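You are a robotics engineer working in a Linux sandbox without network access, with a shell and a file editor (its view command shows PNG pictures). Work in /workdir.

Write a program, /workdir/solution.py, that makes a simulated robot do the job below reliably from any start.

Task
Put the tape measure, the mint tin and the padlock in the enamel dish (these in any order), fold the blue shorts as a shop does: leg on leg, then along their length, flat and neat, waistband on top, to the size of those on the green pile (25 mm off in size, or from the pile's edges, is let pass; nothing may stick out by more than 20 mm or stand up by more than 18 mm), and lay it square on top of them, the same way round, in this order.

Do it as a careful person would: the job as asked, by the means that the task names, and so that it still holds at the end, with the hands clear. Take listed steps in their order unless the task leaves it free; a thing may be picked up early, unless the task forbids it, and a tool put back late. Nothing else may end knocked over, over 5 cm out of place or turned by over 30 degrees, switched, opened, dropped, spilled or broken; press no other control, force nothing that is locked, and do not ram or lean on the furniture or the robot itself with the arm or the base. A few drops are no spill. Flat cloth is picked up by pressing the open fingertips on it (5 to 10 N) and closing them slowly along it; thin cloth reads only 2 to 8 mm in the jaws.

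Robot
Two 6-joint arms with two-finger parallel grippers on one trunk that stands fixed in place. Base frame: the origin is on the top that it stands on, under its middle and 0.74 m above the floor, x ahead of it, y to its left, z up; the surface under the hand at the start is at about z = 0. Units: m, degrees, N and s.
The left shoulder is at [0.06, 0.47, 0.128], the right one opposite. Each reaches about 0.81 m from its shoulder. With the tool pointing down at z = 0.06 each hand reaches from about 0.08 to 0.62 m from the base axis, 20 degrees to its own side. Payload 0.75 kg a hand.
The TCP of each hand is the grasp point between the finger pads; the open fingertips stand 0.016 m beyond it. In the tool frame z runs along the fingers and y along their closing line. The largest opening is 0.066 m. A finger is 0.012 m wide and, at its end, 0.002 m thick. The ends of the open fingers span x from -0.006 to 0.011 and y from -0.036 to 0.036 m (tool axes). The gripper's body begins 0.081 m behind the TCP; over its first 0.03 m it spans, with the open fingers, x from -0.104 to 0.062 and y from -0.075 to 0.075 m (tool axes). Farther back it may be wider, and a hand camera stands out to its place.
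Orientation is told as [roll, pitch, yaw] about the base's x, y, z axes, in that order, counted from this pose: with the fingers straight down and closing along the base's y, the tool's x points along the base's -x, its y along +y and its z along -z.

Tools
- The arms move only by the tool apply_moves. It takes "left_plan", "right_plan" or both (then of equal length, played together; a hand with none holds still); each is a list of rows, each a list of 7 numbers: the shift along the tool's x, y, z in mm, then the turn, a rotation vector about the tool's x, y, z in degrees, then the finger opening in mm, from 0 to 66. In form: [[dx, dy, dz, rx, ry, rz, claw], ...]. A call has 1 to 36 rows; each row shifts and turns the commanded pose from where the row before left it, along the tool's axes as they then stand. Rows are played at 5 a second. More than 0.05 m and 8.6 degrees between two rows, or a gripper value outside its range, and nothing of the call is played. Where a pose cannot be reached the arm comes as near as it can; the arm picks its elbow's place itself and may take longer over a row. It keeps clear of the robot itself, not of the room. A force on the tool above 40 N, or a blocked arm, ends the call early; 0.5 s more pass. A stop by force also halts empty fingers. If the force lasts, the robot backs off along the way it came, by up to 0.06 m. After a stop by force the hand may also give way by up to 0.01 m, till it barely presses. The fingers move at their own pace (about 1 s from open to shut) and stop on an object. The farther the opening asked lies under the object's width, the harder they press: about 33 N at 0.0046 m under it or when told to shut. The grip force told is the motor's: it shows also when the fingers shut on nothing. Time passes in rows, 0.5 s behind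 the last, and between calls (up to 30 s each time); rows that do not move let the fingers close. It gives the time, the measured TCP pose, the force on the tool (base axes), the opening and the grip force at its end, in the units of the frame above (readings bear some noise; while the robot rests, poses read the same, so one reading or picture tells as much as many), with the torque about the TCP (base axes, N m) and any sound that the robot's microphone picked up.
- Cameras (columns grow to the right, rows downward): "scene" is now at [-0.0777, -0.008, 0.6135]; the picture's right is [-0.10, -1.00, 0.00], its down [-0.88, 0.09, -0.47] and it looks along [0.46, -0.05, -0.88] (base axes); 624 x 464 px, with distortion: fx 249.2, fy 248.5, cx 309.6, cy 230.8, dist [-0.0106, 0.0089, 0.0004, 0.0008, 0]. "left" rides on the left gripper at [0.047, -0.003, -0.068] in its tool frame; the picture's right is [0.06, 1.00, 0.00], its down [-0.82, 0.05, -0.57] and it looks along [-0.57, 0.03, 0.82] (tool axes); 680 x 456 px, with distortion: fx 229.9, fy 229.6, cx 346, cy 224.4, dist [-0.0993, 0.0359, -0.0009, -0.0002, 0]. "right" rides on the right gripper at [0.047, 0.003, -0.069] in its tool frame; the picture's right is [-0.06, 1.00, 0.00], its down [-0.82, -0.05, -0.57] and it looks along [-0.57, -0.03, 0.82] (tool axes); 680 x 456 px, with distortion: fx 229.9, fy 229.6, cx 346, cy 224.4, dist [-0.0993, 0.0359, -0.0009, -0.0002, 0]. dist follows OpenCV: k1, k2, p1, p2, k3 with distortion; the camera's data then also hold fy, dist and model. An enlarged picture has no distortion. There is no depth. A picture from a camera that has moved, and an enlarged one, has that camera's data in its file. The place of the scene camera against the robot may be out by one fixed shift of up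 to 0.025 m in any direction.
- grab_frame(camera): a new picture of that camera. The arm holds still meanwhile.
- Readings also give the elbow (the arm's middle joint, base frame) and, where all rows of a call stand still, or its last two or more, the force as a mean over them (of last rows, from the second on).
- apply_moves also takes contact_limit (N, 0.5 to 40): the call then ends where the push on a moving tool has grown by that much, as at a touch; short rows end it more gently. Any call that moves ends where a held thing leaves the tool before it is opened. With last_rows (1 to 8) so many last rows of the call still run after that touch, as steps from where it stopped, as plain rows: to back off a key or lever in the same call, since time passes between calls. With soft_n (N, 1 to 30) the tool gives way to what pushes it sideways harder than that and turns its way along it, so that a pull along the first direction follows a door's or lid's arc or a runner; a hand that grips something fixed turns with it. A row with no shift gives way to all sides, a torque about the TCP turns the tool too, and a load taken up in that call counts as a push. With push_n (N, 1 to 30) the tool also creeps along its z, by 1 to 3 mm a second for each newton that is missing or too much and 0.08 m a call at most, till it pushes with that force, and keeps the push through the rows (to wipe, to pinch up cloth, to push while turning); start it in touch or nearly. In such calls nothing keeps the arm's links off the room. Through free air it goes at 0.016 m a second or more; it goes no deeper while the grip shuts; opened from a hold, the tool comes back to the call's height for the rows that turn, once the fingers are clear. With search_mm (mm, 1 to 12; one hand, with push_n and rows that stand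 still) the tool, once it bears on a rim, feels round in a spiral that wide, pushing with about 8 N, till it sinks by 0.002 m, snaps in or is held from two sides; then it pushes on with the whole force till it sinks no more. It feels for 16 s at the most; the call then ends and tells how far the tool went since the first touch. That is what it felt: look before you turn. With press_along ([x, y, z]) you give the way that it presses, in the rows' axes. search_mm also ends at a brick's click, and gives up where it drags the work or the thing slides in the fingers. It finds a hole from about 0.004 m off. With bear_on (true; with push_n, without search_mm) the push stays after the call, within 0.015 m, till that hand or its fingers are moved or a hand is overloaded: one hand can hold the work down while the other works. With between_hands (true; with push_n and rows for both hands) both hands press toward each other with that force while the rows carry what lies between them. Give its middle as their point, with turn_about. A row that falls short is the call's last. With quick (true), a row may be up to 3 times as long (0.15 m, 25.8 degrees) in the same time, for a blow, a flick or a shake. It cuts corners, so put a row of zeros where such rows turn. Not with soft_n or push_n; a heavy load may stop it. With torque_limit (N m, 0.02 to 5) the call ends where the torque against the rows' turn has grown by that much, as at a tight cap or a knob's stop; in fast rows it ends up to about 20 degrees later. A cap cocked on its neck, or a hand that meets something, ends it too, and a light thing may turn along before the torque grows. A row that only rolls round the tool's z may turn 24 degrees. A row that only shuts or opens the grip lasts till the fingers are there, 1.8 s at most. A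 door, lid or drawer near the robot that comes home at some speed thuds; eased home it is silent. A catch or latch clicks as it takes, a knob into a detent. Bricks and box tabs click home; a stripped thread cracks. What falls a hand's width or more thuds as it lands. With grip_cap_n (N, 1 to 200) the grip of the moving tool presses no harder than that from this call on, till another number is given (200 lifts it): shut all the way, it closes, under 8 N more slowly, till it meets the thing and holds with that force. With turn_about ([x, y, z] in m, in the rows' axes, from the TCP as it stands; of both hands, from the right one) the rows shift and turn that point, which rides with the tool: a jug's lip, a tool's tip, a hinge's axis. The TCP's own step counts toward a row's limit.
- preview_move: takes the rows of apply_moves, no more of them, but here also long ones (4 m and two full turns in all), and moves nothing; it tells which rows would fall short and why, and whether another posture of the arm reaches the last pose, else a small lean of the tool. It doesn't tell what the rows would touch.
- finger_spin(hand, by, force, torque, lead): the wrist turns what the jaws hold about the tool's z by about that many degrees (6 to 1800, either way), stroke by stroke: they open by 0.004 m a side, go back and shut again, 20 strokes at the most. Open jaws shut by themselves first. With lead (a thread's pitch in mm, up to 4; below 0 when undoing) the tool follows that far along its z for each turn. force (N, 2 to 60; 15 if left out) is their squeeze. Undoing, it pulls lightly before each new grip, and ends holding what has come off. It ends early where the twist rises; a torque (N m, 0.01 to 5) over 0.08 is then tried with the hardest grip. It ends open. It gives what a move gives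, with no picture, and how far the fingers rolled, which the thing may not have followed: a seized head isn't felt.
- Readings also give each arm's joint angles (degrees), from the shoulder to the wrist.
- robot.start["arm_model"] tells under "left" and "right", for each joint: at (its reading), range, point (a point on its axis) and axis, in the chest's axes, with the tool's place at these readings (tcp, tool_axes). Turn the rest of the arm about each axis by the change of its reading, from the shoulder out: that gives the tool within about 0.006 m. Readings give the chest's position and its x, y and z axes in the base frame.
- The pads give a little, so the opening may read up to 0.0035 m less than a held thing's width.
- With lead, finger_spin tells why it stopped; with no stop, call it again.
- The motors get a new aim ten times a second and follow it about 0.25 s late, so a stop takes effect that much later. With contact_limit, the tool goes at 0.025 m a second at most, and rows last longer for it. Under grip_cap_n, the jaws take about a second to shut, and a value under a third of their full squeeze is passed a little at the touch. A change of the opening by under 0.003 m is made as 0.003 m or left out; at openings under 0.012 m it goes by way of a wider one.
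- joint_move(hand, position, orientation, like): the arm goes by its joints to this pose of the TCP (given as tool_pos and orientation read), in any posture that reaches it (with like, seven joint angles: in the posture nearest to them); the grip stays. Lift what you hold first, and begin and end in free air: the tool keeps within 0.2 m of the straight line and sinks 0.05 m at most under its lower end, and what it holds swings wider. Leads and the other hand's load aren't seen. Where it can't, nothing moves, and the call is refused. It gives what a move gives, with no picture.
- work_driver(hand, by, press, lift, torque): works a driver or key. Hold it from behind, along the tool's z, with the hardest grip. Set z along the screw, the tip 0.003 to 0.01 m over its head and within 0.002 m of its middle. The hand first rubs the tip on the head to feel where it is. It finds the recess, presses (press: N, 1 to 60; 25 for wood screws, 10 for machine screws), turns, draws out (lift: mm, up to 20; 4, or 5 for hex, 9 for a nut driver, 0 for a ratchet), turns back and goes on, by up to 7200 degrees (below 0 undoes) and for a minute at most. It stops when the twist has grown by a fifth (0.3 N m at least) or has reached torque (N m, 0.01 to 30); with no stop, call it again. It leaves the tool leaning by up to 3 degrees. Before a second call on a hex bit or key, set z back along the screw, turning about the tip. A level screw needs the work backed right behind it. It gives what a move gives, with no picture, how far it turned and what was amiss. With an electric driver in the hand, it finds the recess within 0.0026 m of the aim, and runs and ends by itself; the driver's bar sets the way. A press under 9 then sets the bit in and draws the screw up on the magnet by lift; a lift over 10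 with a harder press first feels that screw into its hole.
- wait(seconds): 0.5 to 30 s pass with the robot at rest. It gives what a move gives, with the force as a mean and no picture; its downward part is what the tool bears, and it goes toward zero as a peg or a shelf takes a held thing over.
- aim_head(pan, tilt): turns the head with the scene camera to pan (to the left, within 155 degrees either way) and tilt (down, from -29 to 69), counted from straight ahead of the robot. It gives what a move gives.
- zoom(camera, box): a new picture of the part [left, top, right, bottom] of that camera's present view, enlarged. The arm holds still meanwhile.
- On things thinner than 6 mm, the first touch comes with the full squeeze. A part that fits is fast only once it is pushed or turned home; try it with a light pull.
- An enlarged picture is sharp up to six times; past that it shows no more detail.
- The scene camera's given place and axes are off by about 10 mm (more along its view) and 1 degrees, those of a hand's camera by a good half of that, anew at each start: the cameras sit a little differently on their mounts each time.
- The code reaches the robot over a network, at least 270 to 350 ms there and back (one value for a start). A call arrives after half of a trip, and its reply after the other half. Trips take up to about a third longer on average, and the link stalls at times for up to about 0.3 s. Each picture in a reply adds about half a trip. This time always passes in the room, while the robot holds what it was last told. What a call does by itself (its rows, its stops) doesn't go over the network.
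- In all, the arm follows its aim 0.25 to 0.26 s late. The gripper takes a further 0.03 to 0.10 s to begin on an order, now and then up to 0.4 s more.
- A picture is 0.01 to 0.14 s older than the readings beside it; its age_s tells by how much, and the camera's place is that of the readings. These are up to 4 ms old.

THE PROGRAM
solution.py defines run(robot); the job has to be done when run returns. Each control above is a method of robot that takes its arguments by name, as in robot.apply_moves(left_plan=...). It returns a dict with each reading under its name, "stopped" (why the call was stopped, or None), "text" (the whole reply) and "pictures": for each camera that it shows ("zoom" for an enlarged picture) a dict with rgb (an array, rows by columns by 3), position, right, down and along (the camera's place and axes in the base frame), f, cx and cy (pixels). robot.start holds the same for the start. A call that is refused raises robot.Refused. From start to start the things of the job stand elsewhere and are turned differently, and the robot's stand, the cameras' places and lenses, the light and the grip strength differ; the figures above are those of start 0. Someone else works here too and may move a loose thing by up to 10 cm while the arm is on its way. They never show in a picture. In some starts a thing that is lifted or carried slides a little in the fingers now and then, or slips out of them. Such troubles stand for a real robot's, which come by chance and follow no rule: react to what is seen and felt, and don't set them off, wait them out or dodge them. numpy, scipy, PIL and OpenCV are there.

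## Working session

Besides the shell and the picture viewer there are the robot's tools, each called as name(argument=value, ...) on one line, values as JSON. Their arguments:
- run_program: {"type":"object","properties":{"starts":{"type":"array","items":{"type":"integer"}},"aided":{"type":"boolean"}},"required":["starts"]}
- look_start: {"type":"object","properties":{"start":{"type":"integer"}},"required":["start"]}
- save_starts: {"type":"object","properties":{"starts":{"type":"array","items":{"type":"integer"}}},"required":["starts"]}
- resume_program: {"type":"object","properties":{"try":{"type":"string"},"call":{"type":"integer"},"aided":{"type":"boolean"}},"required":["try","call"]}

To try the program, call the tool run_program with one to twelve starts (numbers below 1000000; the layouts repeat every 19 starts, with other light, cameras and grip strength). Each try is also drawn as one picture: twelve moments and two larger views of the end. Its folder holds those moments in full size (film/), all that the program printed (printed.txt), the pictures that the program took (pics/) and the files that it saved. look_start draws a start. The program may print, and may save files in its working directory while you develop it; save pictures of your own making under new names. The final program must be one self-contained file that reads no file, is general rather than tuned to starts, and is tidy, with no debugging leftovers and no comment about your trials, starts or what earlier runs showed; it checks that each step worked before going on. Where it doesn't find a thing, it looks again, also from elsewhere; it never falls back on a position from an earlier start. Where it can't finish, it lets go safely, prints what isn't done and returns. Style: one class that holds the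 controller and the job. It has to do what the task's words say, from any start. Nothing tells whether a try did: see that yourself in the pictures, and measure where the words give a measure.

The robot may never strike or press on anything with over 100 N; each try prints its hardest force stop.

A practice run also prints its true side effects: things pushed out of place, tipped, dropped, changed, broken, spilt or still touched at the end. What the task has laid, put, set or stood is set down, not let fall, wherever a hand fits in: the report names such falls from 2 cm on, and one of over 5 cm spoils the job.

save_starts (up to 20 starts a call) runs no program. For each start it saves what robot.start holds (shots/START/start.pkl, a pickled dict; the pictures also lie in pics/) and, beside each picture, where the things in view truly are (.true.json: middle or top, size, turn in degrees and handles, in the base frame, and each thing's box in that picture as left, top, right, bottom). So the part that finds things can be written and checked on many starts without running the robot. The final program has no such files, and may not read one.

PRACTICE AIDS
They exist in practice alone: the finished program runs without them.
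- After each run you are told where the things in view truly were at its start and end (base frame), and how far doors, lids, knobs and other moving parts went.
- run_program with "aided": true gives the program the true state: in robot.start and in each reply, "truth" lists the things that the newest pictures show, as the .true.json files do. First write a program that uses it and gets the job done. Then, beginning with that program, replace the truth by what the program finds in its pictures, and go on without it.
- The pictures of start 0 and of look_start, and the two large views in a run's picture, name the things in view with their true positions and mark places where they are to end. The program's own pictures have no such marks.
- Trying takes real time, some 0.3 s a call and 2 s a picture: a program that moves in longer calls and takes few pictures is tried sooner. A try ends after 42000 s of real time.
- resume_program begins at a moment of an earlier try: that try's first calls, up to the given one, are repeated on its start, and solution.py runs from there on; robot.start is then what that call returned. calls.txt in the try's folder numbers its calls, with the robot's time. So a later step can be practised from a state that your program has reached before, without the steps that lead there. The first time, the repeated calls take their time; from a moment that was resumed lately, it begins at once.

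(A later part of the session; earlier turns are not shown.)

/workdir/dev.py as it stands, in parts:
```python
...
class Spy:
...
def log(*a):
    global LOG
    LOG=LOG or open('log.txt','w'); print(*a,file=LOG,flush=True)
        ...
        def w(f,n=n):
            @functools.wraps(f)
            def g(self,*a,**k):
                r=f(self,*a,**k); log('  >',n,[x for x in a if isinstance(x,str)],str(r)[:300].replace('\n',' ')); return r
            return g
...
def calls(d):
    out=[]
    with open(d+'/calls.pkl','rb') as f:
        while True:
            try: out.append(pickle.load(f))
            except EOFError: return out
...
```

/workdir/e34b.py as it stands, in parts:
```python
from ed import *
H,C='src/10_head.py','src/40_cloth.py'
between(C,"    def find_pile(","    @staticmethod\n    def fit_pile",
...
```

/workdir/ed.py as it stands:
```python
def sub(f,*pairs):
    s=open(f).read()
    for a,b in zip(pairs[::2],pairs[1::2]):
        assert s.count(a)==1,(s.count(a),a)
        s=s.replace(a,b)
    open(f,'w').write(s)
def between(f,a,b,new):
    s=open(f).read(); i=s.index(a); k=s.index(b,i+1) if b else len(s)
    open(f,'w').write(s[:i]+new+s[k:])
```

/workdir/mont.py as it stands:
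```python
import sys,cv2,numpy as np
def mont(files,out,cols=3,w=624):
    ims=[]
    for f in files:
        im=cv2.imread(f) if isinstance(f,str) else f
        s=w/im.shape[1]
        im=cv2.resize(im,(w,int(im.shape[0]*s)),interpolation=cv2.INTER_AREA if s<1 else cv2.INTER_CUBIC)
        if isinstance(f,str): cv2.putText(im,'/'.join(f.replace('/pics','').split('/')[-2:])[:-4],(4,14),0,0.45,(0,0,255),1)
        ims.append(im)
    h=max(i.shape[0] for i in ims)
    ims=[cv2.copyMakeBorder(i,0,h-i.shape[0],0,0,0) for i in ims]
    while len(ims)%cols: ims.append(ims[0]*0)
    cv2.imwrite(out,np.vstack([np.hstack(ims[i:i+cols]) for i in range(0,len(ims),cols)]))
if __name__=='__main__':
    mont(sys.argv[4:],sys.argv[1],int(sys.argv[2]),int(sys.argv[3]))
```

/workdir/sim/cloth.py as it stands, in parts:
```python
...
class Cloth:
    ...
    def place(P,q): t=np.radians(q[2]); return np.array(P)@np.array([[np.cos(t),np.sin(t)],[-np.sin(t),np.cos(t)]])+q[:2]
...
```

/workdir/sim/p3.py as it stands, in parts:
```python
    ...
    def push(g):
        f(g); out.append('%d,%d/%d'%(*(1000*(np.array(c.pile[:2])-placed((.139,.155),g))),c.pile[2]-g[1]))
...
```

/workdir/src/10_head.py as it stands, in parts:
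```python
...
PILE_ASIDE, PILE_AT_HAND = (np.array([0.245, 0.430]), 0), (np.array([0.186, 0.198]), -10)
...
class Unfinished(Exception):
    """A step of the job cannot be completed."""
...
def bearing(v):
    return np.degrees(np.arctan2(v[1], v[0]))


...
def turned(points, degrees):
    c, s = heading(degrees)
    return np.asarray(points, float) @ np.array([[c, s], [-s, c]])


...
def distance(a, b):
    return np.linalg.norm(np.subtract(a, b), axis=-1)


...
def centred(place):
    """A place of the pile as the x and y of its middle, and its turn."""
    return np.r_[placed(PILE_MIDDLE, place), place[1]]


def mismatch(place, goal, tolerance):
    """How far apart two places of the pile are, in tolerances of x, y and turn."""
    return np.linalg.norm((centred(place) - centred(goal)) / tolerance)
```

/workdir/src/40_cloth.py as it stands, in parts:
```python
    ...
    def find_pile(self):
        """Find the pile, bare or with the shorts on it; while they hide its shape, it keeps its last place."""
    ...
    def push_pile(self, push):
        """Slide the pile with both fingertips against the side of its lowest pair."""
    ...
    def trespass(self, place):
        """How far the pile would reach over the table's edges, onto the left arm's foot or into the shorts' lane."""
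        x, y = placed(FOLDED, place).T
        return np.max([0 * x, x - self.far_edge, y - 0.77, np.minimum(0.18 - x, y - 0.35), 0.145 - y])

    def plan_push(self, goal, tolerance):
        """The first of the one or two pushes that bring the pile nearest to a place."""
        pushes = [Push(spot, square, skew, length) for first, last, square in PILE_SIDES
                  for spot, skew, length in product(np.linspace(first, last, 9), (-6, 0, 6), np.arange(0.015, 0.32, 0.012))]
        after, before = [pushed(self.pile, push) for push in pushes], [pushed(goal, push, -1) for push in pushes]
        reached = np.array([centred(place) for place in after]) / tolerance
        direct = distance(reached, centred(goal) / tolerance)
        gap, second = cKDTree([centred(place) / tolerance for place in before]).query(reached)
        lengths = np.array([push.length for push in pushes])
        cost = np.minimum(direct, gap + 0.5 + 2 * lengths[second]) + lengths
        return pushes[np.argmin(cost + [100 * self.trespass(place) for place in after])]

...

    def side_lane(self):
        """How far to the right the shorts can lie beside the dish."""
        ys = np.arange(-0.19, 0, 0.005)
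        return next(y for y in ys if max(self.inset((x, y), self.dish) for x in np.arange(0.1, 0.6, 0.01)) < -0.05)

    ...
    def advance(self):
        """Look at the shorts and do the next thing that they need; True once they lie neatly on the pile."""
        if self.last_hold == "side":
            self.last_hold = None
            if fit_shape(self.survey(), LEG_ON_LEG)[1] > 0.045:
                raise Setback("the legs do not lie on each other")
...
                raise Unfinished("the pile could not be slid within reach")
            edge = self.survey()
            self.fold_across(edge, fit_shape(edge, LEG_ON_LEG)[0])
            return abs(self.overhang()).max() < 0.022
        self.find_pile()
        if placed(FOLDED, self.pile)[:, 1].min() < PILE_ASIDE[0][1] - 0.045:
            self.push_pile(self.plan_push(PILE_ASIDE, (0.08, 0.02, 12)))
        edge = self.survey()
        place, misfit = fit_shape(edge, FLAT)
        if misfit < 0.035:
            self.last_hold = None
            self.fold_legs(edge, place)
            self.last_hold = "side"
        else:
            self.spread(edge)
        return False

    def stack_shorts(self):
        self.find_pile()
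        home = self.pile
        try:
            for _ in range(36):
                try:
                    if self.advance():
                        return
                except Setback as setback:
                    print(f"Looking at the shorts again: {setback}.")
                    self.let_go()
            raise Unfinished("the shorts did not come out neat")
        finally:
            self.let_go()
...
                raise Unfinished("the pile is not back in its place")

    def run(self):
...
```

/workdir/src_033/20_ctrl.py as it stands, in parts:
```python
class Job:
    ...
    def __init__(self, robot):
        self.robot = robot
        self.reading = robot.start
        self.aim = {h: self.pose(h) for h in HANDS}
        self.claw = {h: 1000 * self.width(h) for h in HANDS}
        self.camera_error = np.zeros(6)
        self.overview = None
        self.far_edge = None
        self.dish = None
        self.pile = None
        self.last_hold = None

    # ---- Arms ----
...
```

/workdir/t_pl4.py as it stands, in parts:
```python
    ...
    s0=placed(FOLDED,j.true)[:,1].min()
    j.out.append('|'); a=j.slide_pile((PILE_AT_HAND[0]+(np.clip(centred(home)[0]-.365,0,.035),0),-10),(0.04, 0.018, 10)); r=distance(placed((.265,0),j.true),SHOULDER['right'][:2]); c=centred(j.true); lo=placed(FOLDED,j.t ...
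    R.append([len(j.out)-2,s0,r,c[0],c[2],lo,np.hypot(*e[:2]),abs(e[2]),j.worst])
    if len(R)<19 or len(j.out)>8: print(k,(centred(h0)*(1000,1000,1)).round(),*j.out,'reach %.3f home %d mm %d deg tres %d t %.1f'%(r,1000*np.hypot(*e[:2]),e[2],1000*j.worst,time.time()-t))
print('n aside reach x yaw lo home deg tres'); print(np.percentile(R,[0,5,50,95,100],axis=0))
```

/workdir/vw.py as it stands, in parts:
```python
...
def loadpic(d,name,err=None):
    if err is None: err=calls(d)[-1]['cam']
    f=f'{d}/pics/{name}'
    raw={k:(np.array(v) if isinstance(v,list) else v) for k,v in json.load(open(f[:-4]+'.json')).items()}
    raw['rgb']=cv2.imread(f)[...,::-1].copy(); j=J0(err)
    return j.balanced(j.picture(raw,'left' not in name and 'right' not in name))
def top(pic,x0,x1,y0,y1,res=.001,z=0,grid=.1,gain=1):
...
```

```bash
cd /workdir && cat > e34d.py <<'EOF'
from ed import *
H,C='src/10_head.py','src/40_cloth.py'
between(C,"        lengths = np.array([push.length","    def side_lane(",
'''        risk = np.array([10 * push.length ** 2 for push in pushes])
        cost = risk + np.minimum(direct, gap + 0.3 + risk[second])
        return pushes[np.argmin(cost + [100 * self.trespass(place) for place in after])]

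    def slide_pile(self, goal, tolerance):
        """Push the pile until it lies near enough to a place."""
        for pushes in range(12):
            self.find_pile()
            if mismatch(self.pile, goal, tolerance) < min(1.1 + 0.15 * pushes, 1.7):
                return
            self.push_pile(self.plan_push(goal, tolerance))
        raise Unfinished("the pile could not be slid to its place")

''')
sub(C,'''            if self.slide_pile(PILE_AT_HAND, (0.03, 0.02, 9)) > 2.5:
                raise Unfinished("the pile could not be slid within reach")
''','''            self.slide_pile((PILE_AT_HAND[0] + (np.clip(centred(self.home)[0] - 0.365, 0, 0.035), 0), PILE_AT_HAND[1]),
                            (0.04, 0.014, 9))
''',
'''            if self.slide_pile(home, (0.02, 0.02, 10)) > 2.3:
                raise Unfinished("the pile is not back in its place")
''','''            self.slide_pile(self.home, (0.024, 0.024, 13))
''',"        home = self.pile\n","        self.home = self.pile\n")
sub('src/20_ctrl.py',"        self.pile = None\n","        self.pile = None\n        self.home = None\n")
EOF
python e34d.py && sh build.sh && sed -i 's/(0.04, 0.018, 10)/(0.04, 0.014, 9)/; s/(0.022, 0.022, 14)/(0.024, 0.024, 13)/; s/if len(R)<19 or len(j.out)>8/if len(j.out)>7 or s0<.4/' t_pl4.py; export OMP_NUM_THREADS=1; python t_pl4.py 1 10
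```

```text
0 [413. 484.  17.] (390 585 2) | (383 466 5) (384 381 3) (376 322 -10) | (408 390 -18) (416 486 14) reach 0.750 home 4 mm -2 deg tres 0 t 1.2
1 [347. 442.  18.] (341 534 -5) | (322 391 8) (318 316 -9) | (330 353 -19) (339 456 15) reach 0.717 home 16 mm -2 deg tres 0 t 1.0
2 [362. 439.  11.] (360 580 -1) | (332 423 0) (309 325 -13) | (328 509 9) (319 565 26) (350 429 8) reach 0.707 home 14 mm -2 deg tres 0 t 1.2
3 [339. 530.  12.] (339 581 -2) | (332 408 17) (327 325 -12) | (338 394 1) (337 456 0) (337 531 7) reach 0.720 home 1 mm -4 deg tres 0 t 1.2
7 [342. 375.   7.] (348 492 -6) | (350 511 1) (313 318 -9) | (355 473 -2) (347 371 3) reach 0.717 home 5 mm -3 deg tres 0 t 0.9
11 [350. 496.   3.] (361 585 -1) | (359 403 4) (347 313 -5) | (359 418 -11) (350 396 -14) (359 500 0) reach 0.742 home 10 mm -2 deg tres 0 t 0.7
12 [338. 463.  20.] (327 577 -1) | (335 418 21) (337 325 -8) | (334 406 15) (334 334 -8) (337 458 16) reach 0.737 home 4 mm -3 deg tres 0 t 0.7
14 [354. 534.   2.] | (340 418 2) (328 373 -3) (313 318 -10) | (336 384 -24) (356 538 0) reach 0.712 home 4 mm -2 deg tres 0 t 0.5
15 [330. 428.  12.] (334 513 -9) | (338 552 4) (352 409 22) (339 444 23) (342 331 -13) | (347 431 9) reach 0.732 home 17 mm -2 deg tres 0 t 0.7
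16 [338. 523.  -3.] (345 580 -2) | (336 425 18) (340 386 12) (331 328 -11) | (341 447 5) (345 524 -6) reach 0.728 home 7 mm -3 deg tres 0 t 0.7
18 [324. 442.  13.] (307 586 0) | (277 355 2) (272 309 -2) (295 407 -19) (322 538 -1) (328 371 9) (324 321 -12) | (331 447 12) reach 0.716 home 8 mm 0 deg tres 36 t 0.9
0 [413. 484.  17.] (392 575 2) | (394 406 8) (394 424 6) (365 322 -13) | (385 360 -27) (402 394 -15) (410 472 17) reach 0.736 home 11 mm 0 deg tres 0 t 0.8
4 [388. 545. -13.] (399 581 0) | (391 434 8) (389 382 0) (376 336 -12) | (393 453 -3) (394 501 0) (402 541 -14) reach 0.755 home 14 mm -1 deg tres 0 t 0.8
7 [342. 375.   7.] (343 495 -5) | (319 379 -3) (304 325 -9) | (327 484 0) (321 373 2) reach 0.716 home 20 mm -4 deg tres 0 t 0.6
9 [355. 585.  -2.] | (353 449 14) (349 462 19) (354 375 5) (352 325 -7) | (352 431 7) (348 529 -5) (361 573 -6) reach 0.748 home 13 mm -4 deg tres 0 t 0.8
11 [350. 496.   3.] (349 575 -2) | (341 465 15) (333 324 -10) | (337 390 4) (337 371 -2) (341 506 4) reach 0.728 home 13 mm 1 deg tres 0 t 0.7
13 [332. 476.  18.] (343 584 -2) | (331 445 10) (329 459 13) (321 322 -9) | (340 415 -4) (338 464 9) reach 0.724 home 13 mm -8 deg tres 0 t 0.7
15 [330. 428.  12.] (327 535 -11) | (338 582 4) (349 413 7) (336 367 -9) (319 321 -12) | (331 368 -7) (332 436 11) reach 0.713 home 8 mm 0 deg tres 13 t 0.8
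16 [338. 523.  -3.] (345 581 -1) | (334 426 2) (333 463 13) (332 475 16) (331 411 5) (318 327 -11) | (332 430 -5) (342 525 -6) reach 0.720 home 5 mm -3 deg tres 0 t 0.9
0 [413. 484.  17.] (388 588 -3) | (386 419 15) (381 319 -9) | (402 392 -22) (388 373 -21) (401 482 17) reach 0.754 home 11 mm 0 deg tres 0 t 0.7
1 [347. 442.  18.] (342 526 -4) | (319 360 3) (318 324 -9) | (325 344 -17) (337 481 10) (336 444 13) reach 0.722 home 10 mm -4 deg tres 0 t 0.7
2 [362. 439.  11.] (368 518 -22) | (374 529 -19) (326 396 1) (311 328 -14) | (354 516 -3) (356 547 8) (353 432 8) reach 0.709 home 10 mm -2 deg tres 0 t 0.8
6 [367. 475.   7.] (365 576 -1) | (341 476 -3) (328 366 0) (320 331 -9) | (342 394 -23) (366 505 7) (367 470 8) reach 0.730 home 4 mm 1 deg tres 0 t 0.8
7 [342. 375.   7.] (347 503 -5) | (317 361 -1) (307 327 -9) | (334 488 0) (334 508 5) (336 365 7) reach 0.722 home 10 mm 0 deg tres 0 t 0.7
14 [354. 534.   2.] (353 587 0) | (351 466 16) (348 400 -2) (322 318 -9) | (355 460 -10) (362 542 1) reach 0.720 home 11 mm 0 deg tres 0 t 0.7
15 [330. 428.  12.] (334 521 -13) | (343 577 3) (336 468 3) (335 385 13) (331 330 -10) | (330 432 10) reach 0.734 home 4 mm -1 deg tres 10 t 0.7
16 [338. 523.  -3.] (340 579 0) | (341 430 7) (336 317 -10) (358 387 -17) (327 327 -12) | (339 431 9) (342 533 -6) reach 0.722 home 11 mm -3 deg tres 0 t 0.8
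18 [324. 442.  13.] (307 572 0) | (290 368 4) (284 297 0) (290 332 -8) (288 291 -1) (302 373 -13) (313 446 9) (313 371 11) (312 315 -7) | (327 448 9) reach 0.718 home 6 mm -3 deg tres 25 t 1.1
1 [347. 442.  18.] (351 553 -10) | (312 425 6) (307 326 -10) | (330 562 2) (327 515 8) (324 539 11) (330 437 12) reach 0.716 home 17 mm -5 deg tres 4 t 0.8
3 [339. 530.  12.] (334 591 -1) | (327 400 16) (325 321 -10) | (344 392 -13) (348 467 3) (338 530 12) reach 0.722 home 0 mm 0 deg tres 0 t 0.7
7 [342. 375.   7.] (353 477 -16) | (297 318 -10) | (309 490 1) (308 377 7) reach 0.704 home 34 mm 0 deg tres 9 t 0.4
10 [353. 438. -20.] (382 595 0) | (360 474 -9) (356 374 0) (345 311 -6) | (353 388 -4) (362 452 -19) reach 0.736 home 17 mm 0 deg tres 0 t 0.7
12 [338. 463.  20.] (326 584 -4) | (284 398 -1) (267 307 -2) (264 289 -1) (289 389 -14) (300 442 -10) (317 529 0) (322 362 6) (321 322 -8) | (338 363 -20) (348 460 13) reach 0.727 home 10 mm -6 deg tres 27 t 1.2
15 [330. 428.  12.] (338 511 -7) | (343 544 3) (336 406 6) (324 334 -12) | (334 432 8) reach 0.727 home 5 mm -3 deg tres 0 t 0.5
0 [413. 484.  17.] (401 585 -3) | (381 409 10) (370 315 -11) | (387 352 -27) (398 383 -17) (396 484 19) reach 0.738 home 16 mm 2 deg tres 3 t 0.7
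2 [362. 439.  11.] (365 583 -2) | (367 461 18) (365 371 -1) (370 399 -10) (339 317 -8) | (344 433 12) reach 0.732 home 18 mm 1 deg tres 0 t 0.7
6 [367. 475.   7.] (358 587 -1) | (338 426 2) (326 492 25) (348 388 11) (349 329 -8) | (370 387 -15) (374 474 5) reach 0.746 home 7 mm -1 deg tres 0 t 0.8
7 [342. 375.   7.] (342 498 -5) | (349 533 2) (333 399 -1) (324 326 -8) | (333 378 4) reach 0.731 home 9 mm -2 deg tres 0 t 0.5
10 [353. 438. -20.] (372 513 -5) | (357 396 0) (342 320 -9) | (366 423 -23) reach 0.732 home 19 mm -3 deg tres 0 t 0.4
12 [338. 463.  20.] (320 593 -1) | (316 390 19) (317 325 -6) | (328 350 -16) (338 416 7) (324 467 19) reach 0.732 home 14 mm 0 deg tres 3 t 0.7
15 [330. 428.  12.] (331 517 -9) | (334 553 4) (340 441 24) (352 379 4) (335 324 -10) | (328 424 13) reach 0.729 home 4 mm 1 deg tres 3 t 0.7
18 [324. 442.  13.] (333 537 -14) | (341 593 5) (342 440 18) (342 324 -8) | (347 446 8) reach 0.740 home 23 mm -4 deg tres 13 t 0.6
0 [413. 484.  17.] (392 579 2) | (385 428 13) (371 314 -11) | (391 362 -23) (407 431 3) (405 484 15) reach 0.737 home 7 mm -1 deg tres 5 t 0.7
1 [347. 442.  18.] (328 577 -2) | (317 407 20) (318 321 -11) | (335 372 -8) (329 483 16) (335 448 17) reach 0.715 home 13 mm 0 deg tres 2 t 0.7
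4 [388. 545. -13.] (397 581 0) | (394 430 5) (397 446 3) (372 319 -9) | (390 453 -9) (392 504 2) (391 573 -3) ![ 38.  72.   0. -17. 124. -49.] (385 557 -13) reach 0.748 home 13 mm 0 deg tres 0 t 0.9
7 [342. 375.   7.] (354 475 2) | (355 490 0) (343 387 4) (329 328 -9) | (340 374 1) reach 0.731 home 1 mm -5 deg tres 0 t 0.6
10 [353. 438. -20.] (383 582 0) | (380 481 4) (348 313 -11) | (376 435 -17) (389 513 -5) (354 434 -23) reach 0.725 home 3 mm -3 deg tres 5 t 0.7
11 [350. 496.   3.] (346 584 1) | (339 432 9) (336 323 -5) | (351 413 -17) (345 401 -18) (353 507 5) reach 0.745 home 11 mm 2 deg tres 0 t 0.7
15 [330. 428.  12.] (339 546 -16) | (352 608 5) (343 459 3) (343 471 5) (324 329 -6) | (327 428 12) reach 0.739 home 2 mm 0 deg tres 10 t 0.7
0 [413. 484.  17.] (390 589 2) | (372 469 0) (352 362 4) (343 326 -8) | (376 383 -29) (403 519 12) (404 485 14) reach 0.740 home 8 mm -2 deg tres 0 t 0.8
1 [347. 442.  18.] (339 587 0) | (310 408 -2) (292 346 -14) (316 430 -4) (294 325 -8) | (299 583 6) (305 422 9) (290 346 -23) (381 571 -11) (353 425 11) reach 0.715 home 18 mm -6 deg tres 17 t 1.1
3 [339. 530.  12.] (340 575 -1) | (334 447 17) (330 330 -9) | (358 402 -12) (349 384 -10) (343 528 11) reach 0.737 home 5 mm 0 deg tres 0 t 0.7
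7 [342. 375.   7.] (345 490 -6) | (316 324 -8) | (328 422 3) (327 461 14) (329 376 3) reach 0.726 home 12 mm -3 deg tres 0 t 0.6
12 [338. 463.  20.] (319 587 -5) | (286 403 -2) (269 303 -1) (286 383 -17) (311 490 2) (295 364 2) (287 295 -1) (294 327 -12) | (312 365 -24) (324 509 18) (331 470 18) reach 0.705 home 9 mm -1 deg tres 24 t 1.2
15 [330. 428.  12.] (335 517 -9) | (302 368 0) (293 328 -12) | (312 486 7) (314 425 8) reach 0.706 home 16 mm -3 deg tres 9 t 0.6
16 [338. 523.  -3.] (340 575 0) | (342 461 16) (339 399 -3) (321 323 -9) | (325 406 13) (326 375 5) (328 526 -6) reach 0.724 home 9 mm -3 deg tres 0 t 0.8
17 [327. 456.  11.] (336 575 -2) | (322 420 21) (326 390 17) (318 324 -11) | (336 408 -7) (329 488 9) reach 0.716 home 32 mm -1 deg tres 0 t 0.7
18 [324. 442.  13.] (336 541 -11) | (345 597 6) (333 464 10) (346 374 13) (346 380 10) (338 331 -9) | (340 429 7) reach 0.741 home 20 mm -5 deg tres 3 t 0.8
0 [413. 484.  17.] (403 581 0) | (378 438 -6) (343 315 -9) | (379 374 -30) (415 533 14) (419 485 11) reach 0.728 home 6 mm -5 deg tres 1 t 0.7
1 [347. 442.  18.] (337 533 -5) | (322 389 8) (313 333 -8) | (325 519 15) (339 432 18) reach 0.733 home 12 mm 0 deg tres 0 t 0.6
3 [339. 530.  12.] (331 573 1) | (328 409 15) (332 318 -8) | (335 371 3) (338 486 -5) (340 534 11) reach 0.730 home 3 mm 0 deg tres 0 t 0.7
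5 [330. 594.   8.] | (337 444 14) (338 383 7) (334 315 -9) | (351 425 -8) (357 499 11) (337 591 6) reach 0.726 home 7 mm -1 deg tres 0 t 0.7
7 [342. 375.   7.] (366 513 -16) | (316 325 -6) | (319 437 6) (312 375 4) reach 0.732 home 29 mm -2 deg tres 3 t 0.4
11 [350. 496.   3.] (354 587 0) | (334 495 -2) (327 358 3) (323 318 -12) | (342 410 -12) (350 492 0) reach 0.713 home 3 mm -2 deg tres 2 t 0.8
13 [332. 476.  18.] (325 574 -5) | (293 371 0) (286 294 2) (296 352 -12) (311 435 -7) (318 473 5) (316 364 7) (315 323 -7) | (329 410 -3) (328 483 20) reach 0.728 home 8 mm 2 deg tres 18 t 1.2
15 [330. 428.  12.] (341 523 -14) | (352 575 2) (363 444 23) (360 323 -8) | (348 416 14) reach 0.749 home 22 mm 2 deg tres 4 t 0.6
17 [327. 456.  11.] (322 591 -1) | (314 419 24) (315 334 -6) (312 322 -11) | (328 376 -16) (337 464 9) reach 0.714 home 14 mm -1 deg tres 4 t 0.7
18 [324. 442.  13.] (309 574 0) | (296 375 8) (290 298 -2) (295 342 -12) (314 435 -7) (319 483 6) (325 389 10) (319 329 -11) | (321 443 13) reach 0.724 home 2 mm 0 deg tres 21 t 1.0
3 [339. 530.  12.] (342 577 0) | (352 429 25) (344 449 20) (336 469 26) (342 324 -10) | (359 471 7) (352 525 8) reach 0.732 home 13 mm -3 deg tres 0 t 0.8
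5 [330. 594.   8.] | (339 448 16) (345 390 3) (339 322 -10) | (341 455 9) (333 522 4) (331 570 7) reach 0.730 home 23 mm 0 deg tres 0 t 0.7
6 [367. 475.   7.] (378 579 1) | (362 434 -1) (362 371 6) (359 333 -8) | (366 387 -8) (376 486 3) reach 0.756 home 15 mm -3 deg tres 0 t 0.7
7 [342. 375.   7.] (360 506 -15) | (370 536 -8) (319 328 -10) | (326 379 4) reach 0.725 home 16 mm -2 deg tres 0 t 0.4
9 [355. 585.  -2.] | (339 453 3) (338 387 6) (325 319 -11) | (357 458 -4) (356 513 13) (354 586 -4) reach 0.718 home 1 mm -2 deg tres 0 t 0.7
14 [354. 534.   2.] (360 585 0) | (348 456 6) (350 383 4) (334 322 -10) | (350 452 -8) (358 532 1) reach 0.726 home 4 mm 0 deg tres 0 t 0.7
15 [330. 428.  12.] (344 545 -18) | (358 616 4) (360 449 14) (355 364 -5) (338 322 -9) | (341 415 11) reach 0.731 home 17 mm 0 deg tres 8 t 0.7
18 [324. 442.  13.] (341 532 -14) | (352 581 2) (363 436 18) (347 325 -11) | (344 430 6) reach 0.733 home 23 mm -6 deg tres 4 t 0.6
0 [413. 484.  17.] (389 587 3) | (385 438 7) (383 386 0) (370 324 -7) | (391 382 -24) (408 484 13) reach 0.757 home 4 mm -3 deg tres 0 t 0.7
1 [347. 442.  18.] (342 526 -4) | (322 389 16) (329 319 -7) | (347 376 -5) (347 434 14) reach 0.733 home 8 mm -3 deg tres 0 t 0.6
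2 [362. 439.  11.] (367 531 -18) | (322 405 5) (315 312 -6) | (331 361 -19) (357 482 3) (351 428 6) reach 0.723 home 14 mm -4 deg tres 0 t 0.7
6 [367. 475.   7.] (363 589 -1) | (359 435 21) (358 362 -2) (348 315 -8) | (367 414 -9) (374 477 3) reach 0.734 home 7 mm -3 deg tres 0 t 0.7
7 [342. 375.   7.] (355 479 -18) | (362 506 -8) (341 370 0) (329 331 -10) | (336 377 4) reach 0.733 home 6 mm -2 deg tres 0 t 0.6
10 [353. 438. -20.] (386 584 0) | (357 465 -11) (329 381 -11) (336 446 8) (344 393 16) (340 325 -11) | (370 437 -19) reach 0.730 home 17 mm 0 deg tres 0 t 0.8
14 [354. 534.   2.] (356 585 -1) | (358 432 15) (344 357 -6) (334 326 -9) | (363 414 -18) (380 537 0) reach 0.732 home 26 mm -2 deg tres 0 t 0.7
15 [330. 428.  12.] (335 520 -10) | (343 562 2) (340 432 17) (338 444 16) (336 322 -12) | (333 445 14) reach 0.722 home 17 mm 2 deg tres 2 t 0.7
16 [338. 523.  -3.] (337 581 0) | (327 420 5) (324 450 17) (317 327 -11) | (340 447 2) (337 537 1) reach 0.721 home 14 mm 4 deg tres 0 t 0.7
17 [327. 456.  11.] (324 581 -1) | (321 415 23) (316 430 24) (326 322 -9) | (336 390 -2) (332 453 7) reach 0.726 home 5 mm -3 deg tres 2 t 0.7
n aside reach x yaw lo home deg tres
[[  4.       0.2925   0.7009   0.2938 -15.2834   0.1356   0.0004   0.0057   0.    ]
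 [  4.       0.3372   0.7101   0.3081 -13.4039   0.1402   0.0024   0.2349   0.    ]
 [  5.       0.4277   0.7271   0.3318 -10.0538   0.1508   0.0107   2.3246   0.    ]
 [  7.05     0.4396   0.7494   0.3686  -6.8543   0.1615   0.0296   5.5167   0.0131]
 [ 11.       0.446    0.7624   0.3814  -4.0297   0.1677   0.037   10.2906   0.0368]]
```

```bash
cd /workdir && python - <<'EOF'
from ed import *
C='src/40_cloth.py'
sub(C,"10 * push.length ** 2","6 * push.length ** 2","gap + 0.3 + risk[second]","gap + 0.5 + risk[second]")
sub('t_pl4.py',"if len(j.out)>7 or s0<.4","if len(j.out)>12")
EOF
sh build.sh; export OMP_NUM_THREADS=1; python t_pl4.py 1 8
```

```text
n aside reach x yaw lo home deg tres
[[  3.       0.2906   0.7068   0.3018 -15.8182   0.136    0.0023   0.057    0.    ]
 [  4.       0.415    0.7135   0.308  -13.2696   0.1432   0.0033   0.2509   0.    ]
 [  4.       0.4278   0.7311   0.3326  -9.3968   0.1533   0.011    2.2649   0.    ]
 [  6.       0.4389   0.7514   0.3629  -4.6659   0.163    0.0245   6.7141   0.0073]
 [  8.       0.4455   0.7708   0.384   -2.3978   0.1724   0.0347  11.8866   0.0094]]
```

```bash
cd /workdir && cat t_round.py t_corn.py brief.sh; sh brief.sh 033 | cut -c1-600
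```

```text
"""t_round.py RUN COLS START[:first[:last]]..: spreading rounds; red=W, yellow=H, green=grips"""
import sys,re
from t_corn import *
ims=[]; cols=int(sys.argv[2])
for a in sys.argv[3:]:
    s,f,l=(a.split(':')+['',''])[:3]; d=f'{sys.argv[1]}_start{s}'; L=open(f'runs/{d}/log.txt').read().split('\n'); C={c['n']:c for c in calls('runs/'+d)}
    idx=[i for i,x in enumerate(L) if x.startswith('  area')]+[len(L)]
    for i,k in list(zip(idx,idx[1:]))[int(f or 1):int(l or 99)]:
        n=int(L[i-1].split()[0][1:]); c=C[n]; pic=loadpic('runs/'+d,c['pic'],c['cam']); im=top(pic,.05,.65,-.33,.42,z=.005,gain=1.4); px=lambda p:(int((.42-p[1])*1000),int((.65-p[0])*1000))
        t=[t for t in c['reply']['truth'] if 'blue' in t['name']][0]
        for q,p in enumerate(t['own_corners']): cv2.circle(im,px(p),9,(0,255,255) if q<2 else (0,0,255),-1)
        for x in L[i:k]:
            m=re.match(r'#(\d+) \S+ pinch (\w) .*w=([\d.]+)',x)
            if m and float(m[3])<25:
                h={'l':'left','r':'right'}[m[2]]; p,R=C[int(m[1])]['aim'][h]; cv2.circle(im,px(p+TIP*R[:,2]),13,(0,255,0) if float(m[3])>.3 else (255,0,255),3)
        txt=' '.join(x.split(None,1)[1] for x in L[i:k] if x.startswith(('  span','  hold')))
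        cv2.putText(im,f'{s}#{n} '+txt.replace('drop ','').replace('0.','.'),(4,36),0,1.3,(0,0,255),3); ims.append(im)
mont(ims,'v/a.png',cols,1980//cols)
"""t_corn.py DIR#CALL[@z] ...: top views with the found outline, true corners and the pile template"""
import sys
from dev import *
from vw import loadpic,top
from mont import mont
def state(d,n):
    c=[c for c in calls('runs/'+d) if c['n']==n][0]; j=Job.__new__(Job); vars(j).update(c['state']); j.reading=c['reply']
    pic=loadpic('runs/'+d,c['pic'],c['cam']); j.overview=pic
    return j,c,pic
if __name__=='__main__':
  ims=[]
  for a in sys.argv[1:]:
    b,z=(a+'@0').split('@')[:2]; d,n=b.split('#'); j,c,pic=state(d,int(n)); edge=j.edge_in(pic)
    t=[t for t in c['reply'].get('truth',[]) if 'blue' in t['name']]
    y1=(edge[:,1].max()+edge[:,1].min())/2+.35
    im=top(pic,.1,.65,y1-.7,y1,z=float(z),gain=1.3); px=lambda p:(int((y1-p[1])*1000),int((.65-p[0])*1000))
    cv2.polylines(im,[np.array([px(p) for p in placed(FOLDED,j.pile)])],True,(0,255,0),1)
    for p in (t[0]['corners'] if t else []): cv2.circle(im,px(p),5,(0,0,255),1)
    for p in (t[0]['own_corners']+[t[0]['neck']] if t else []): cv2.circle(im,px(p),3,(0,255,255),-1)
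    cv2.putText(im,a,(4,40),0,.6,(0,0,255),2); ims.append(im)
  mont(ims,'v/a.png',min(len(ims),3),640)
for d in runs/$1_*; do echo "== ${d##*start} $(grep variant $d/log.txt) $(grep -oE '^#[0-9]+ [0-9.]+\|[0-9]+' $d/log.txt | tail -1)"; awk '/^#[0-9]+ survey .*zoom/{n=$1} /^  area/{printf "| %s a%s f%s ",n,$2,$4} /^  span/{printf "s%s d%s ",$2,$4} /^  hold/{printf "%s ",$2} /^  setback/{printf "!%s-%s ",$3,$4} /> side_lane/{printf "FOLD1 "} /> slide_pile/{printf "pile%.3f ",$4} /== overhang/{printf "%s",$0}' $d/log.txt | sed 's/0\././g'; echo; done
== 76 variant 0.0 0 #255 468.3|7087
| #115 a.22 f.256 s.210 d.44 any | #128 a.35 f.236 s.301 d.36 legs | #145 a.46 f.221 s.529 d.40 legs | #163 a.66 f.158 s.346 d.47 waist | #186 a.93 f.024 FOLD1 | #200 a.48 f.259 pile.007 | #208 a.48 f.259 == overhang [ .0046 -.0006  .0107 -.0148]!- pile.039 
== 77 variant -0.025 1 #196 367.8|6906
| #80 a.22 f.256 s.211 d.42 any | #92 a.39 f.247 s.548 d.31 legs | #110 a.64 f.164 s.352 d.47 waist | #132 a.96 f.019 FOLD1 !left-half | #145 a.25 f.249 s.324 d.36 any | #158 a.41 f.269 s.551 d.42 any | #174 a.71 f.147 !- pile.035 
== 78 variant 0.02 0 #150 288.8|6193
| #77 a.22 f.232 s.294 d.34 any | #94 a.52 f.190 s.360 d.47 waist | #115 a.93 f.025 FOLD1 !left-half | #128 a.22 f.265 s.487 d.35 any | #143 a.66 f.144 !- pile.014 
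== 79 variant 0.0 1 #199 366.9|6760
| #80 a.22 f.255 s.211 d.46 any | #92 a.34 f.233 s.544 d.41 legs | #110 a.66 f.158 s.349 d.47 waist | #133 a.94 f.020 FOLD1 | #147 a.49 f.265 pile.020 | #155 a.49 f.265 == overhang [ .005   .0054  .0091 -.0269]!- pile.016 
== 80 variant -0.025 0 #169 305.1|6211
| #77 a.22 f.253 s.212 d.45 any | #89 a.39 f.244 s.337 d.28 legs | #104 a.44 f.223 s.213 d.47 waist | #119 a.67 f.126 s.368 d.46 legs | #131 a.56 f.168 s.507 d.47 any | #147 a.52 f.168 s.506 d.47 legs | #162 a.51 f.154 !- pile.008 
== 82 variant 0.02 1 #159 303.6|6379
| #77 a.22 f.229 s.346 d.41 !cloth-slipped | #95 a.25 f.239 s.281 d.47 any | #107 a.51 f.253 s.515 d.38 any | #122 a.45 f.199 s.386 d.47 any | #137 a.49 f.171 s.513 d.39 any | #152 a.44 f.194 !- pile.006 
== 83 variant 0.0 0 #172 340.8|6420
| #77 a.21 f.261 s.238 d.35 any | #89 a.45 f.170 s.337 d.47 waist | #110 a.95 f.026 FOLD1 !left-half | #123 a.25 f.272 s.209 d.33 any | #135 a.42 f.261 s.402 d.40 any | #150 a.41 f.252 s.418 d.37 any | #165 a.42 f.175 !- pile.006 
== 84 variant -0.025 1 #167 322.5|5548
| #83 a.21 f.261 s.499 d.36 any | #100 a.59 f.163 s.328 d.47 waist | #122 a.95 f.021 FOLD1 | #136 a.48 f.256 pile.063 !pile-could pile.006 !pile-could 
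== 86 variant 0.02 0 #241 480.6|7927
| #80 a.22 f.253 s.360 d.38 any | #94 a.46 f.204 s.291 d.47 waist | #115 a.93 f.028 FOLD1 !left-half | #129 a.31 f.225 s.201 d.47 legs | #144 a.59 f.146 s.338 d.47 legs | #161 a.69 f.143 s.328 d.47 waist | #186 a.93 f.020 FOLD1 | #200 a.51 f.244 pile.008 | #209 a.51 f.244 == overhang [-.003   .0024  .0043  .0065]!- pile.015 
== 88 variant 0.0 1 #160 313.9|6469
| #77 a.21 f.250 s.217 d.42 any | #89 a.36 f.271 s.315 d.27 legs | #104 a.40 f.228 s.211 d.47 !cloth-slipped | #123 a.30 f.265 s.195 d.47 legs | #137 a.47 f.233 s.447 d.42 legs | #153 a.63 f.147 !- pile.007 
== 90 variant -0.025 0 #165 309.2|6248
| #77 a.21 f.234 s.498 d.44 any | #92 a.55 f.209 s.552 d.36 legs | #108 a.64 f.161 s.346 d.47 waist | #129 a.94 f.018 FOLD1 !left-half | #144 a.31 f.267 s.365 d.47 any | #158 a.46 f.155 !- pile.008 
== 91 variant 0.02 1 #157 299.2|6518
| #77 a.22 f.236 s.492 d.41 any | #93 a.58 f.157 s.297 d.47 waist | #115 a.96 f.017 FOLD1 !left-half | #128 a.24 f.236 s.316 d.34 any | #144 a.36 f.292 !- pile.010 
```

```bash
cd /workdir && export OMP_NUM_THREADS=1; python t_round.py 033 6 80:1:7 82:0:6 88:0:6 83:3:7 86:3:5 2>&1 | tail -3
```

```text
(no output)
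```

View /workdir/v/a.png

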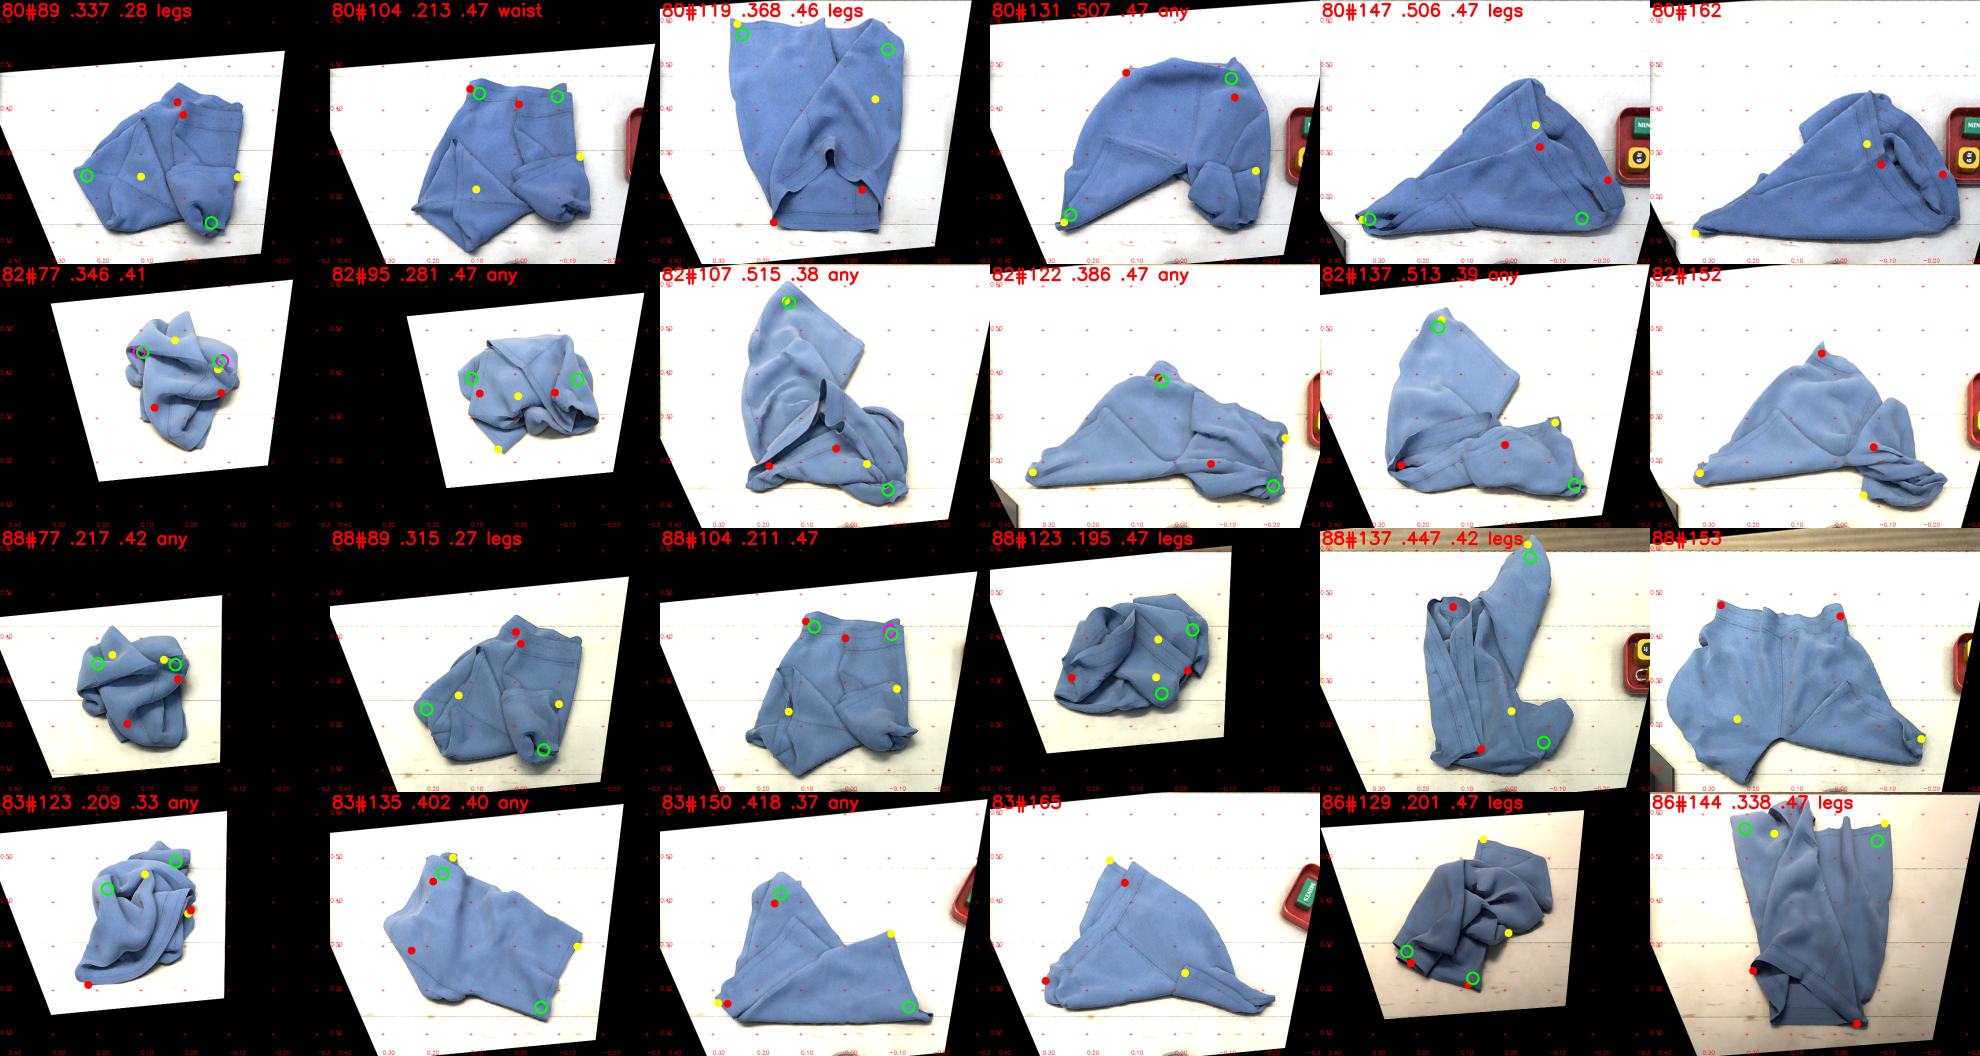

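```bash
cd /workdir && cat > t_holds.py <<'EOF'
import sys,glob,re
from dev import *
for d in sorted(glob.glob(f'runs/{sys.argv[1]}_*')):
    L=open(d+'/log.txt').read().split('\n'); w={}; out=[]; n=None
    for x in L:
        m=re.match(r'#(\d+) \S+ (\w+) (\w) .*w=([\d.]+)',x)
        if m: w[m[2],m[3]]=float(m[4])
        m=re.match(r'#(\d+) survey',x)
        if m: n=m[1]
        if x.startswith('  span'): out.append('#%s L%.1f>%.1f R%.1f>%.1f s%s'%(n,w['pinch','l'],w['carry','l'],w['pinch','r'],w['carry','r'],x.split()[1][1:4]))
        if x.startswith('  hold') and out: out[-1]+=x.split()[1][0]
    print(d[-2:],' | '.join(out))
EOF
python t_holds.py 033
```

```text
76 #115 L6.0>3.6 R6.2>4.4 s.21a | #128 L6.2>5.2 R10.6>7.6 s.30l | #145 L6.8>5.0 R7.0>4.2 s.52l | #163 L1.8>1.8 R9.6>9.6 s.34w
77 #80 L3.0>3.0 R5.0>4.0 s.21a | #92 L4.5>4.0 R8.5>7.5 s.54l | #110 L1.8>1.8 R2.0>2.0 s.35w | #145 L2.7>2.5 R4.0>3.7 s.32a | #158 L3.0>1.5 R5.5>4.0 s.55a
78 #77 L3.6>2.9 R9.4>6.5 s.29a | #94 L3.9>1.8 R3.1>3.1 s.36w | #128 L5.2>2.9 R6.8>4.4 s.48a
79 #80 L3.4>2.7 R4.8>4.2 s.21a | #92 L7.3>6.5 R3.8>2.5 s.54l | #110 L1.9>1.9 R1.7>1.7 s.34w
80 #77 L6.5>2.9 R5.0>4.3 s.21a | #89 L5.8>4.7 R7.9>7.2 s.33l | #104 L1.8>1.8 R1.8>1.8 s.21w | #119 L3.2>3.2 R3.2>3.2 s.36l | #131 L6.1>2.5 R5.4>2.9 s.50a | #147 L4.0>3.6 R6.5>4.7 s.50l
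82 #77 L3.8>3.4 R2.2>2.2 s.34 | #95 L7.4>7.4 R5.6>5.2 s.28a | #107 L6.8>6.1 R6.7>5.9 s.51a | #122 L4.0>3.2 R9.4>6.7 s.38a | #137 L6.7>3.6 R10.6>7.0 s.51a
83 #77 L7.0>2.9 R7.7>4.5 s.23a | #89 L1.9>1.9 R9.0>1.9 s.33w | #123 L3.8>3.5 R4.5>3.2 s.20a | #135 L4.2>3.8 R3.8>3.8 s.40a | #150 L6.4>4.5 R7.4>3.8 s.41a
84 #83 L8.5>3.4 R7.3>5.0 s.49a | #100 L1.9>1.8 R2.6>2.4 s.32w
86 #80 L5.3>1.5 R2.4>2.4 s.36a | #94 L9.0>9.2 R9.0>9.5 s.29w | #129 L3.5>2.2 R5.5>4.6 s.20l | #144 L4.4>3.1 R7.7>4.0 s.33l | #161 L2.4>2.2 R7.3>5.1 s.32w
88 #77 L3.6>3.2 R8.5>7.0 s.21a | #89 L6.1>4.9 R10.3>7.9 s.31l | #104 L2.5>2.0 R6.5>4.3 s.21 | #123 L5.2>5.0 R6.8>6.1 s.19l | #137 L8.6>7.7 R3.1>3.1 s.44l
90 #77 L6.5>2.6 R3.7>3.6 s.49a | #92 L8.3>7.8 R4.1>3.9 s.55l | #108 L8.8>9.2 R3.7>2.2 s.34w | #144 L3.6>3.4 R6.5>4.9 s.36a
91 #77 L4.4>2.3 R3.9>3.4 s.49a | #93 L9.9>9.9 R8.8>8.3 s.29w | #128 L3.9>3.6 R3.4>3.4 s.31a
```

```bash
cd /workdir && cat > t_heap.py <<'EOF'
import sys,glob,re
from t_corn import *
ref=None; G=[]
for d in sorted(glob.glob('runs/033_*'))+sorted(glob.glob('runs/015_*')):
    L=open(d+'/log.txt').read().split('\n'); C={c['n']:c for c in calls(d)}
    g={}; first=None; span=None
    for x in L:
        m=re.match(r'#(\d+) \S+ pinch (\w) .*w=([\d.]+)',x)
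        if m and .3<float(m[3])<25:
            h={'l':'left','r':'right'}[m[2]]; p,R=C[int(m[1])]['aim'][h]; g[h]=(p+TIP*R[:,2])[:2]
        if m and first is None: first=int(m[1])
        m=re.match(r'#(\d+) hang',x)
        if m: a=C[int(m[1])]['aim']; span=distance(*[a[h][0]+TIP*a[h][1][:,2] for h in HANDS]); break
    n=max(k for k in C if k<first and C[k]['name']=='zoom'); c=C[n]; t=[t for t in c['reply']['truth'] if 'blue' in t['name']][0]; P=np.array(t['own_corners'])[:,:2]
    if ref is None: ref=P; pic=loadpic(d,c['pic'],c['cam']); c0=P.mean(0)
    a,b=P-P.mean(0),ref-ref.mean(0); m=a.T@b; yaw=bearing((m[0,0]+m[1,1],m[0,1]-m[1,0])); T=lambda p:turned(p-P.mean(0),yaw)+ref.mean(0)
    print(d[5:],'yaw %d res %.3f span %.2f'%(-yaw,abs(T(P)-ref).max(),span or 0),P.mean(0).round(2)); G.append((d[-2:],[T(g[h]) for h in HANDS],span or 0))
im=top(pic,c0[0]-.2,c0[0]+.2,c0[1]-.2,c0[1]+.2,z=.02,gain=1.4); im=cv2.resize(im,None,fx=2.5,fy=2.5); px=lambda p:(int((c0[1]+.2-p[1])*2500),int((c0[0]+.2-p[0])*2500))
for s,g,span in G:
    col=(0,0,255) if span<.225 else (0,200,255) if span<.33 else (0,200,0)
    for p in g: cv2.circle(im,px(p),5,col,-1); cv2.putText(im,s,(px(p)[0]+5,px(p)[1]),0,.5,col,2)
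cv2.imwrite('v/a.png',im)
EOF
export OMP_NUM_THREADS=1; python t_heap.py
```

```text
033_start76 yaw 0 res 0.000 span 0.21 [0.38 0.08]
033_start77 yaw -3 res 0.000 span 0.21 [0.39 0.03]
033_start78 yaw -35 res 0.001 span 0.29 [0.37 0.1 ]
033_start79 yaw -2 res 0.001 span 0.21 [0.39 0.11]
033_start80 yaw 5 res 0.001 span 0.21 [0.44 0.04]
033_start82 yaw -34 res 0.001 span 0.35 [ 0.39 -0.02]
033_start83 yaw -17 res 0.001 span 0.24 [0.36 0.04]
033_start84 yaw -17 res 0.001 span 0.50 [0.32 0.08]
033_start86 yaw -21 res 0.001 span 0.36 [0.42 0.03]
033_start88 yaw -5 res 0.000 span 0.22 [0.31 0.09]
033_start90 yaw 3 res 0.000 span 0.50 [0.25 0.06]
033_start91 yaw 7 res 0.002 span 0.49 [0.35 0.12]
015_start57 yaw 0 res 0.000 span 0.21 [0.38 0.08]
015_start58 yaw -3 res 0.000 span 0.39 [0.39 0.03]
015_start59 yaw -35 res 0.001 span 0.34 [0.37 0.1 ]
015_start61 yaw 5 res 0.001 span 0.51 [0.44 0.04]
015_start62 yaw 3 res 0.001 span 0.53 [0.37 0.07]
015_start64 yaw -17 res 0.001 span 0.23 [0.36 0.04]
015_start66 yaw -16 res 0.000 span 0.24 [0.33 0.09]
015_start67 yaw -21 res 0.001 span 0.33 [0.42 0.03]
015_start68 yaw -36 res 0.000 span 0.22 [ 0.4 -0. ]
015_start69 yaw -5 res 0.000 span 0.22 [0.31 0.09]
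015_start71 yaw 3 res 0.000 span 0.51 [0.25 0.06]
015_start75 yaw -9 res 0.000 span 0.23 [ 0.31 -0.01]
```

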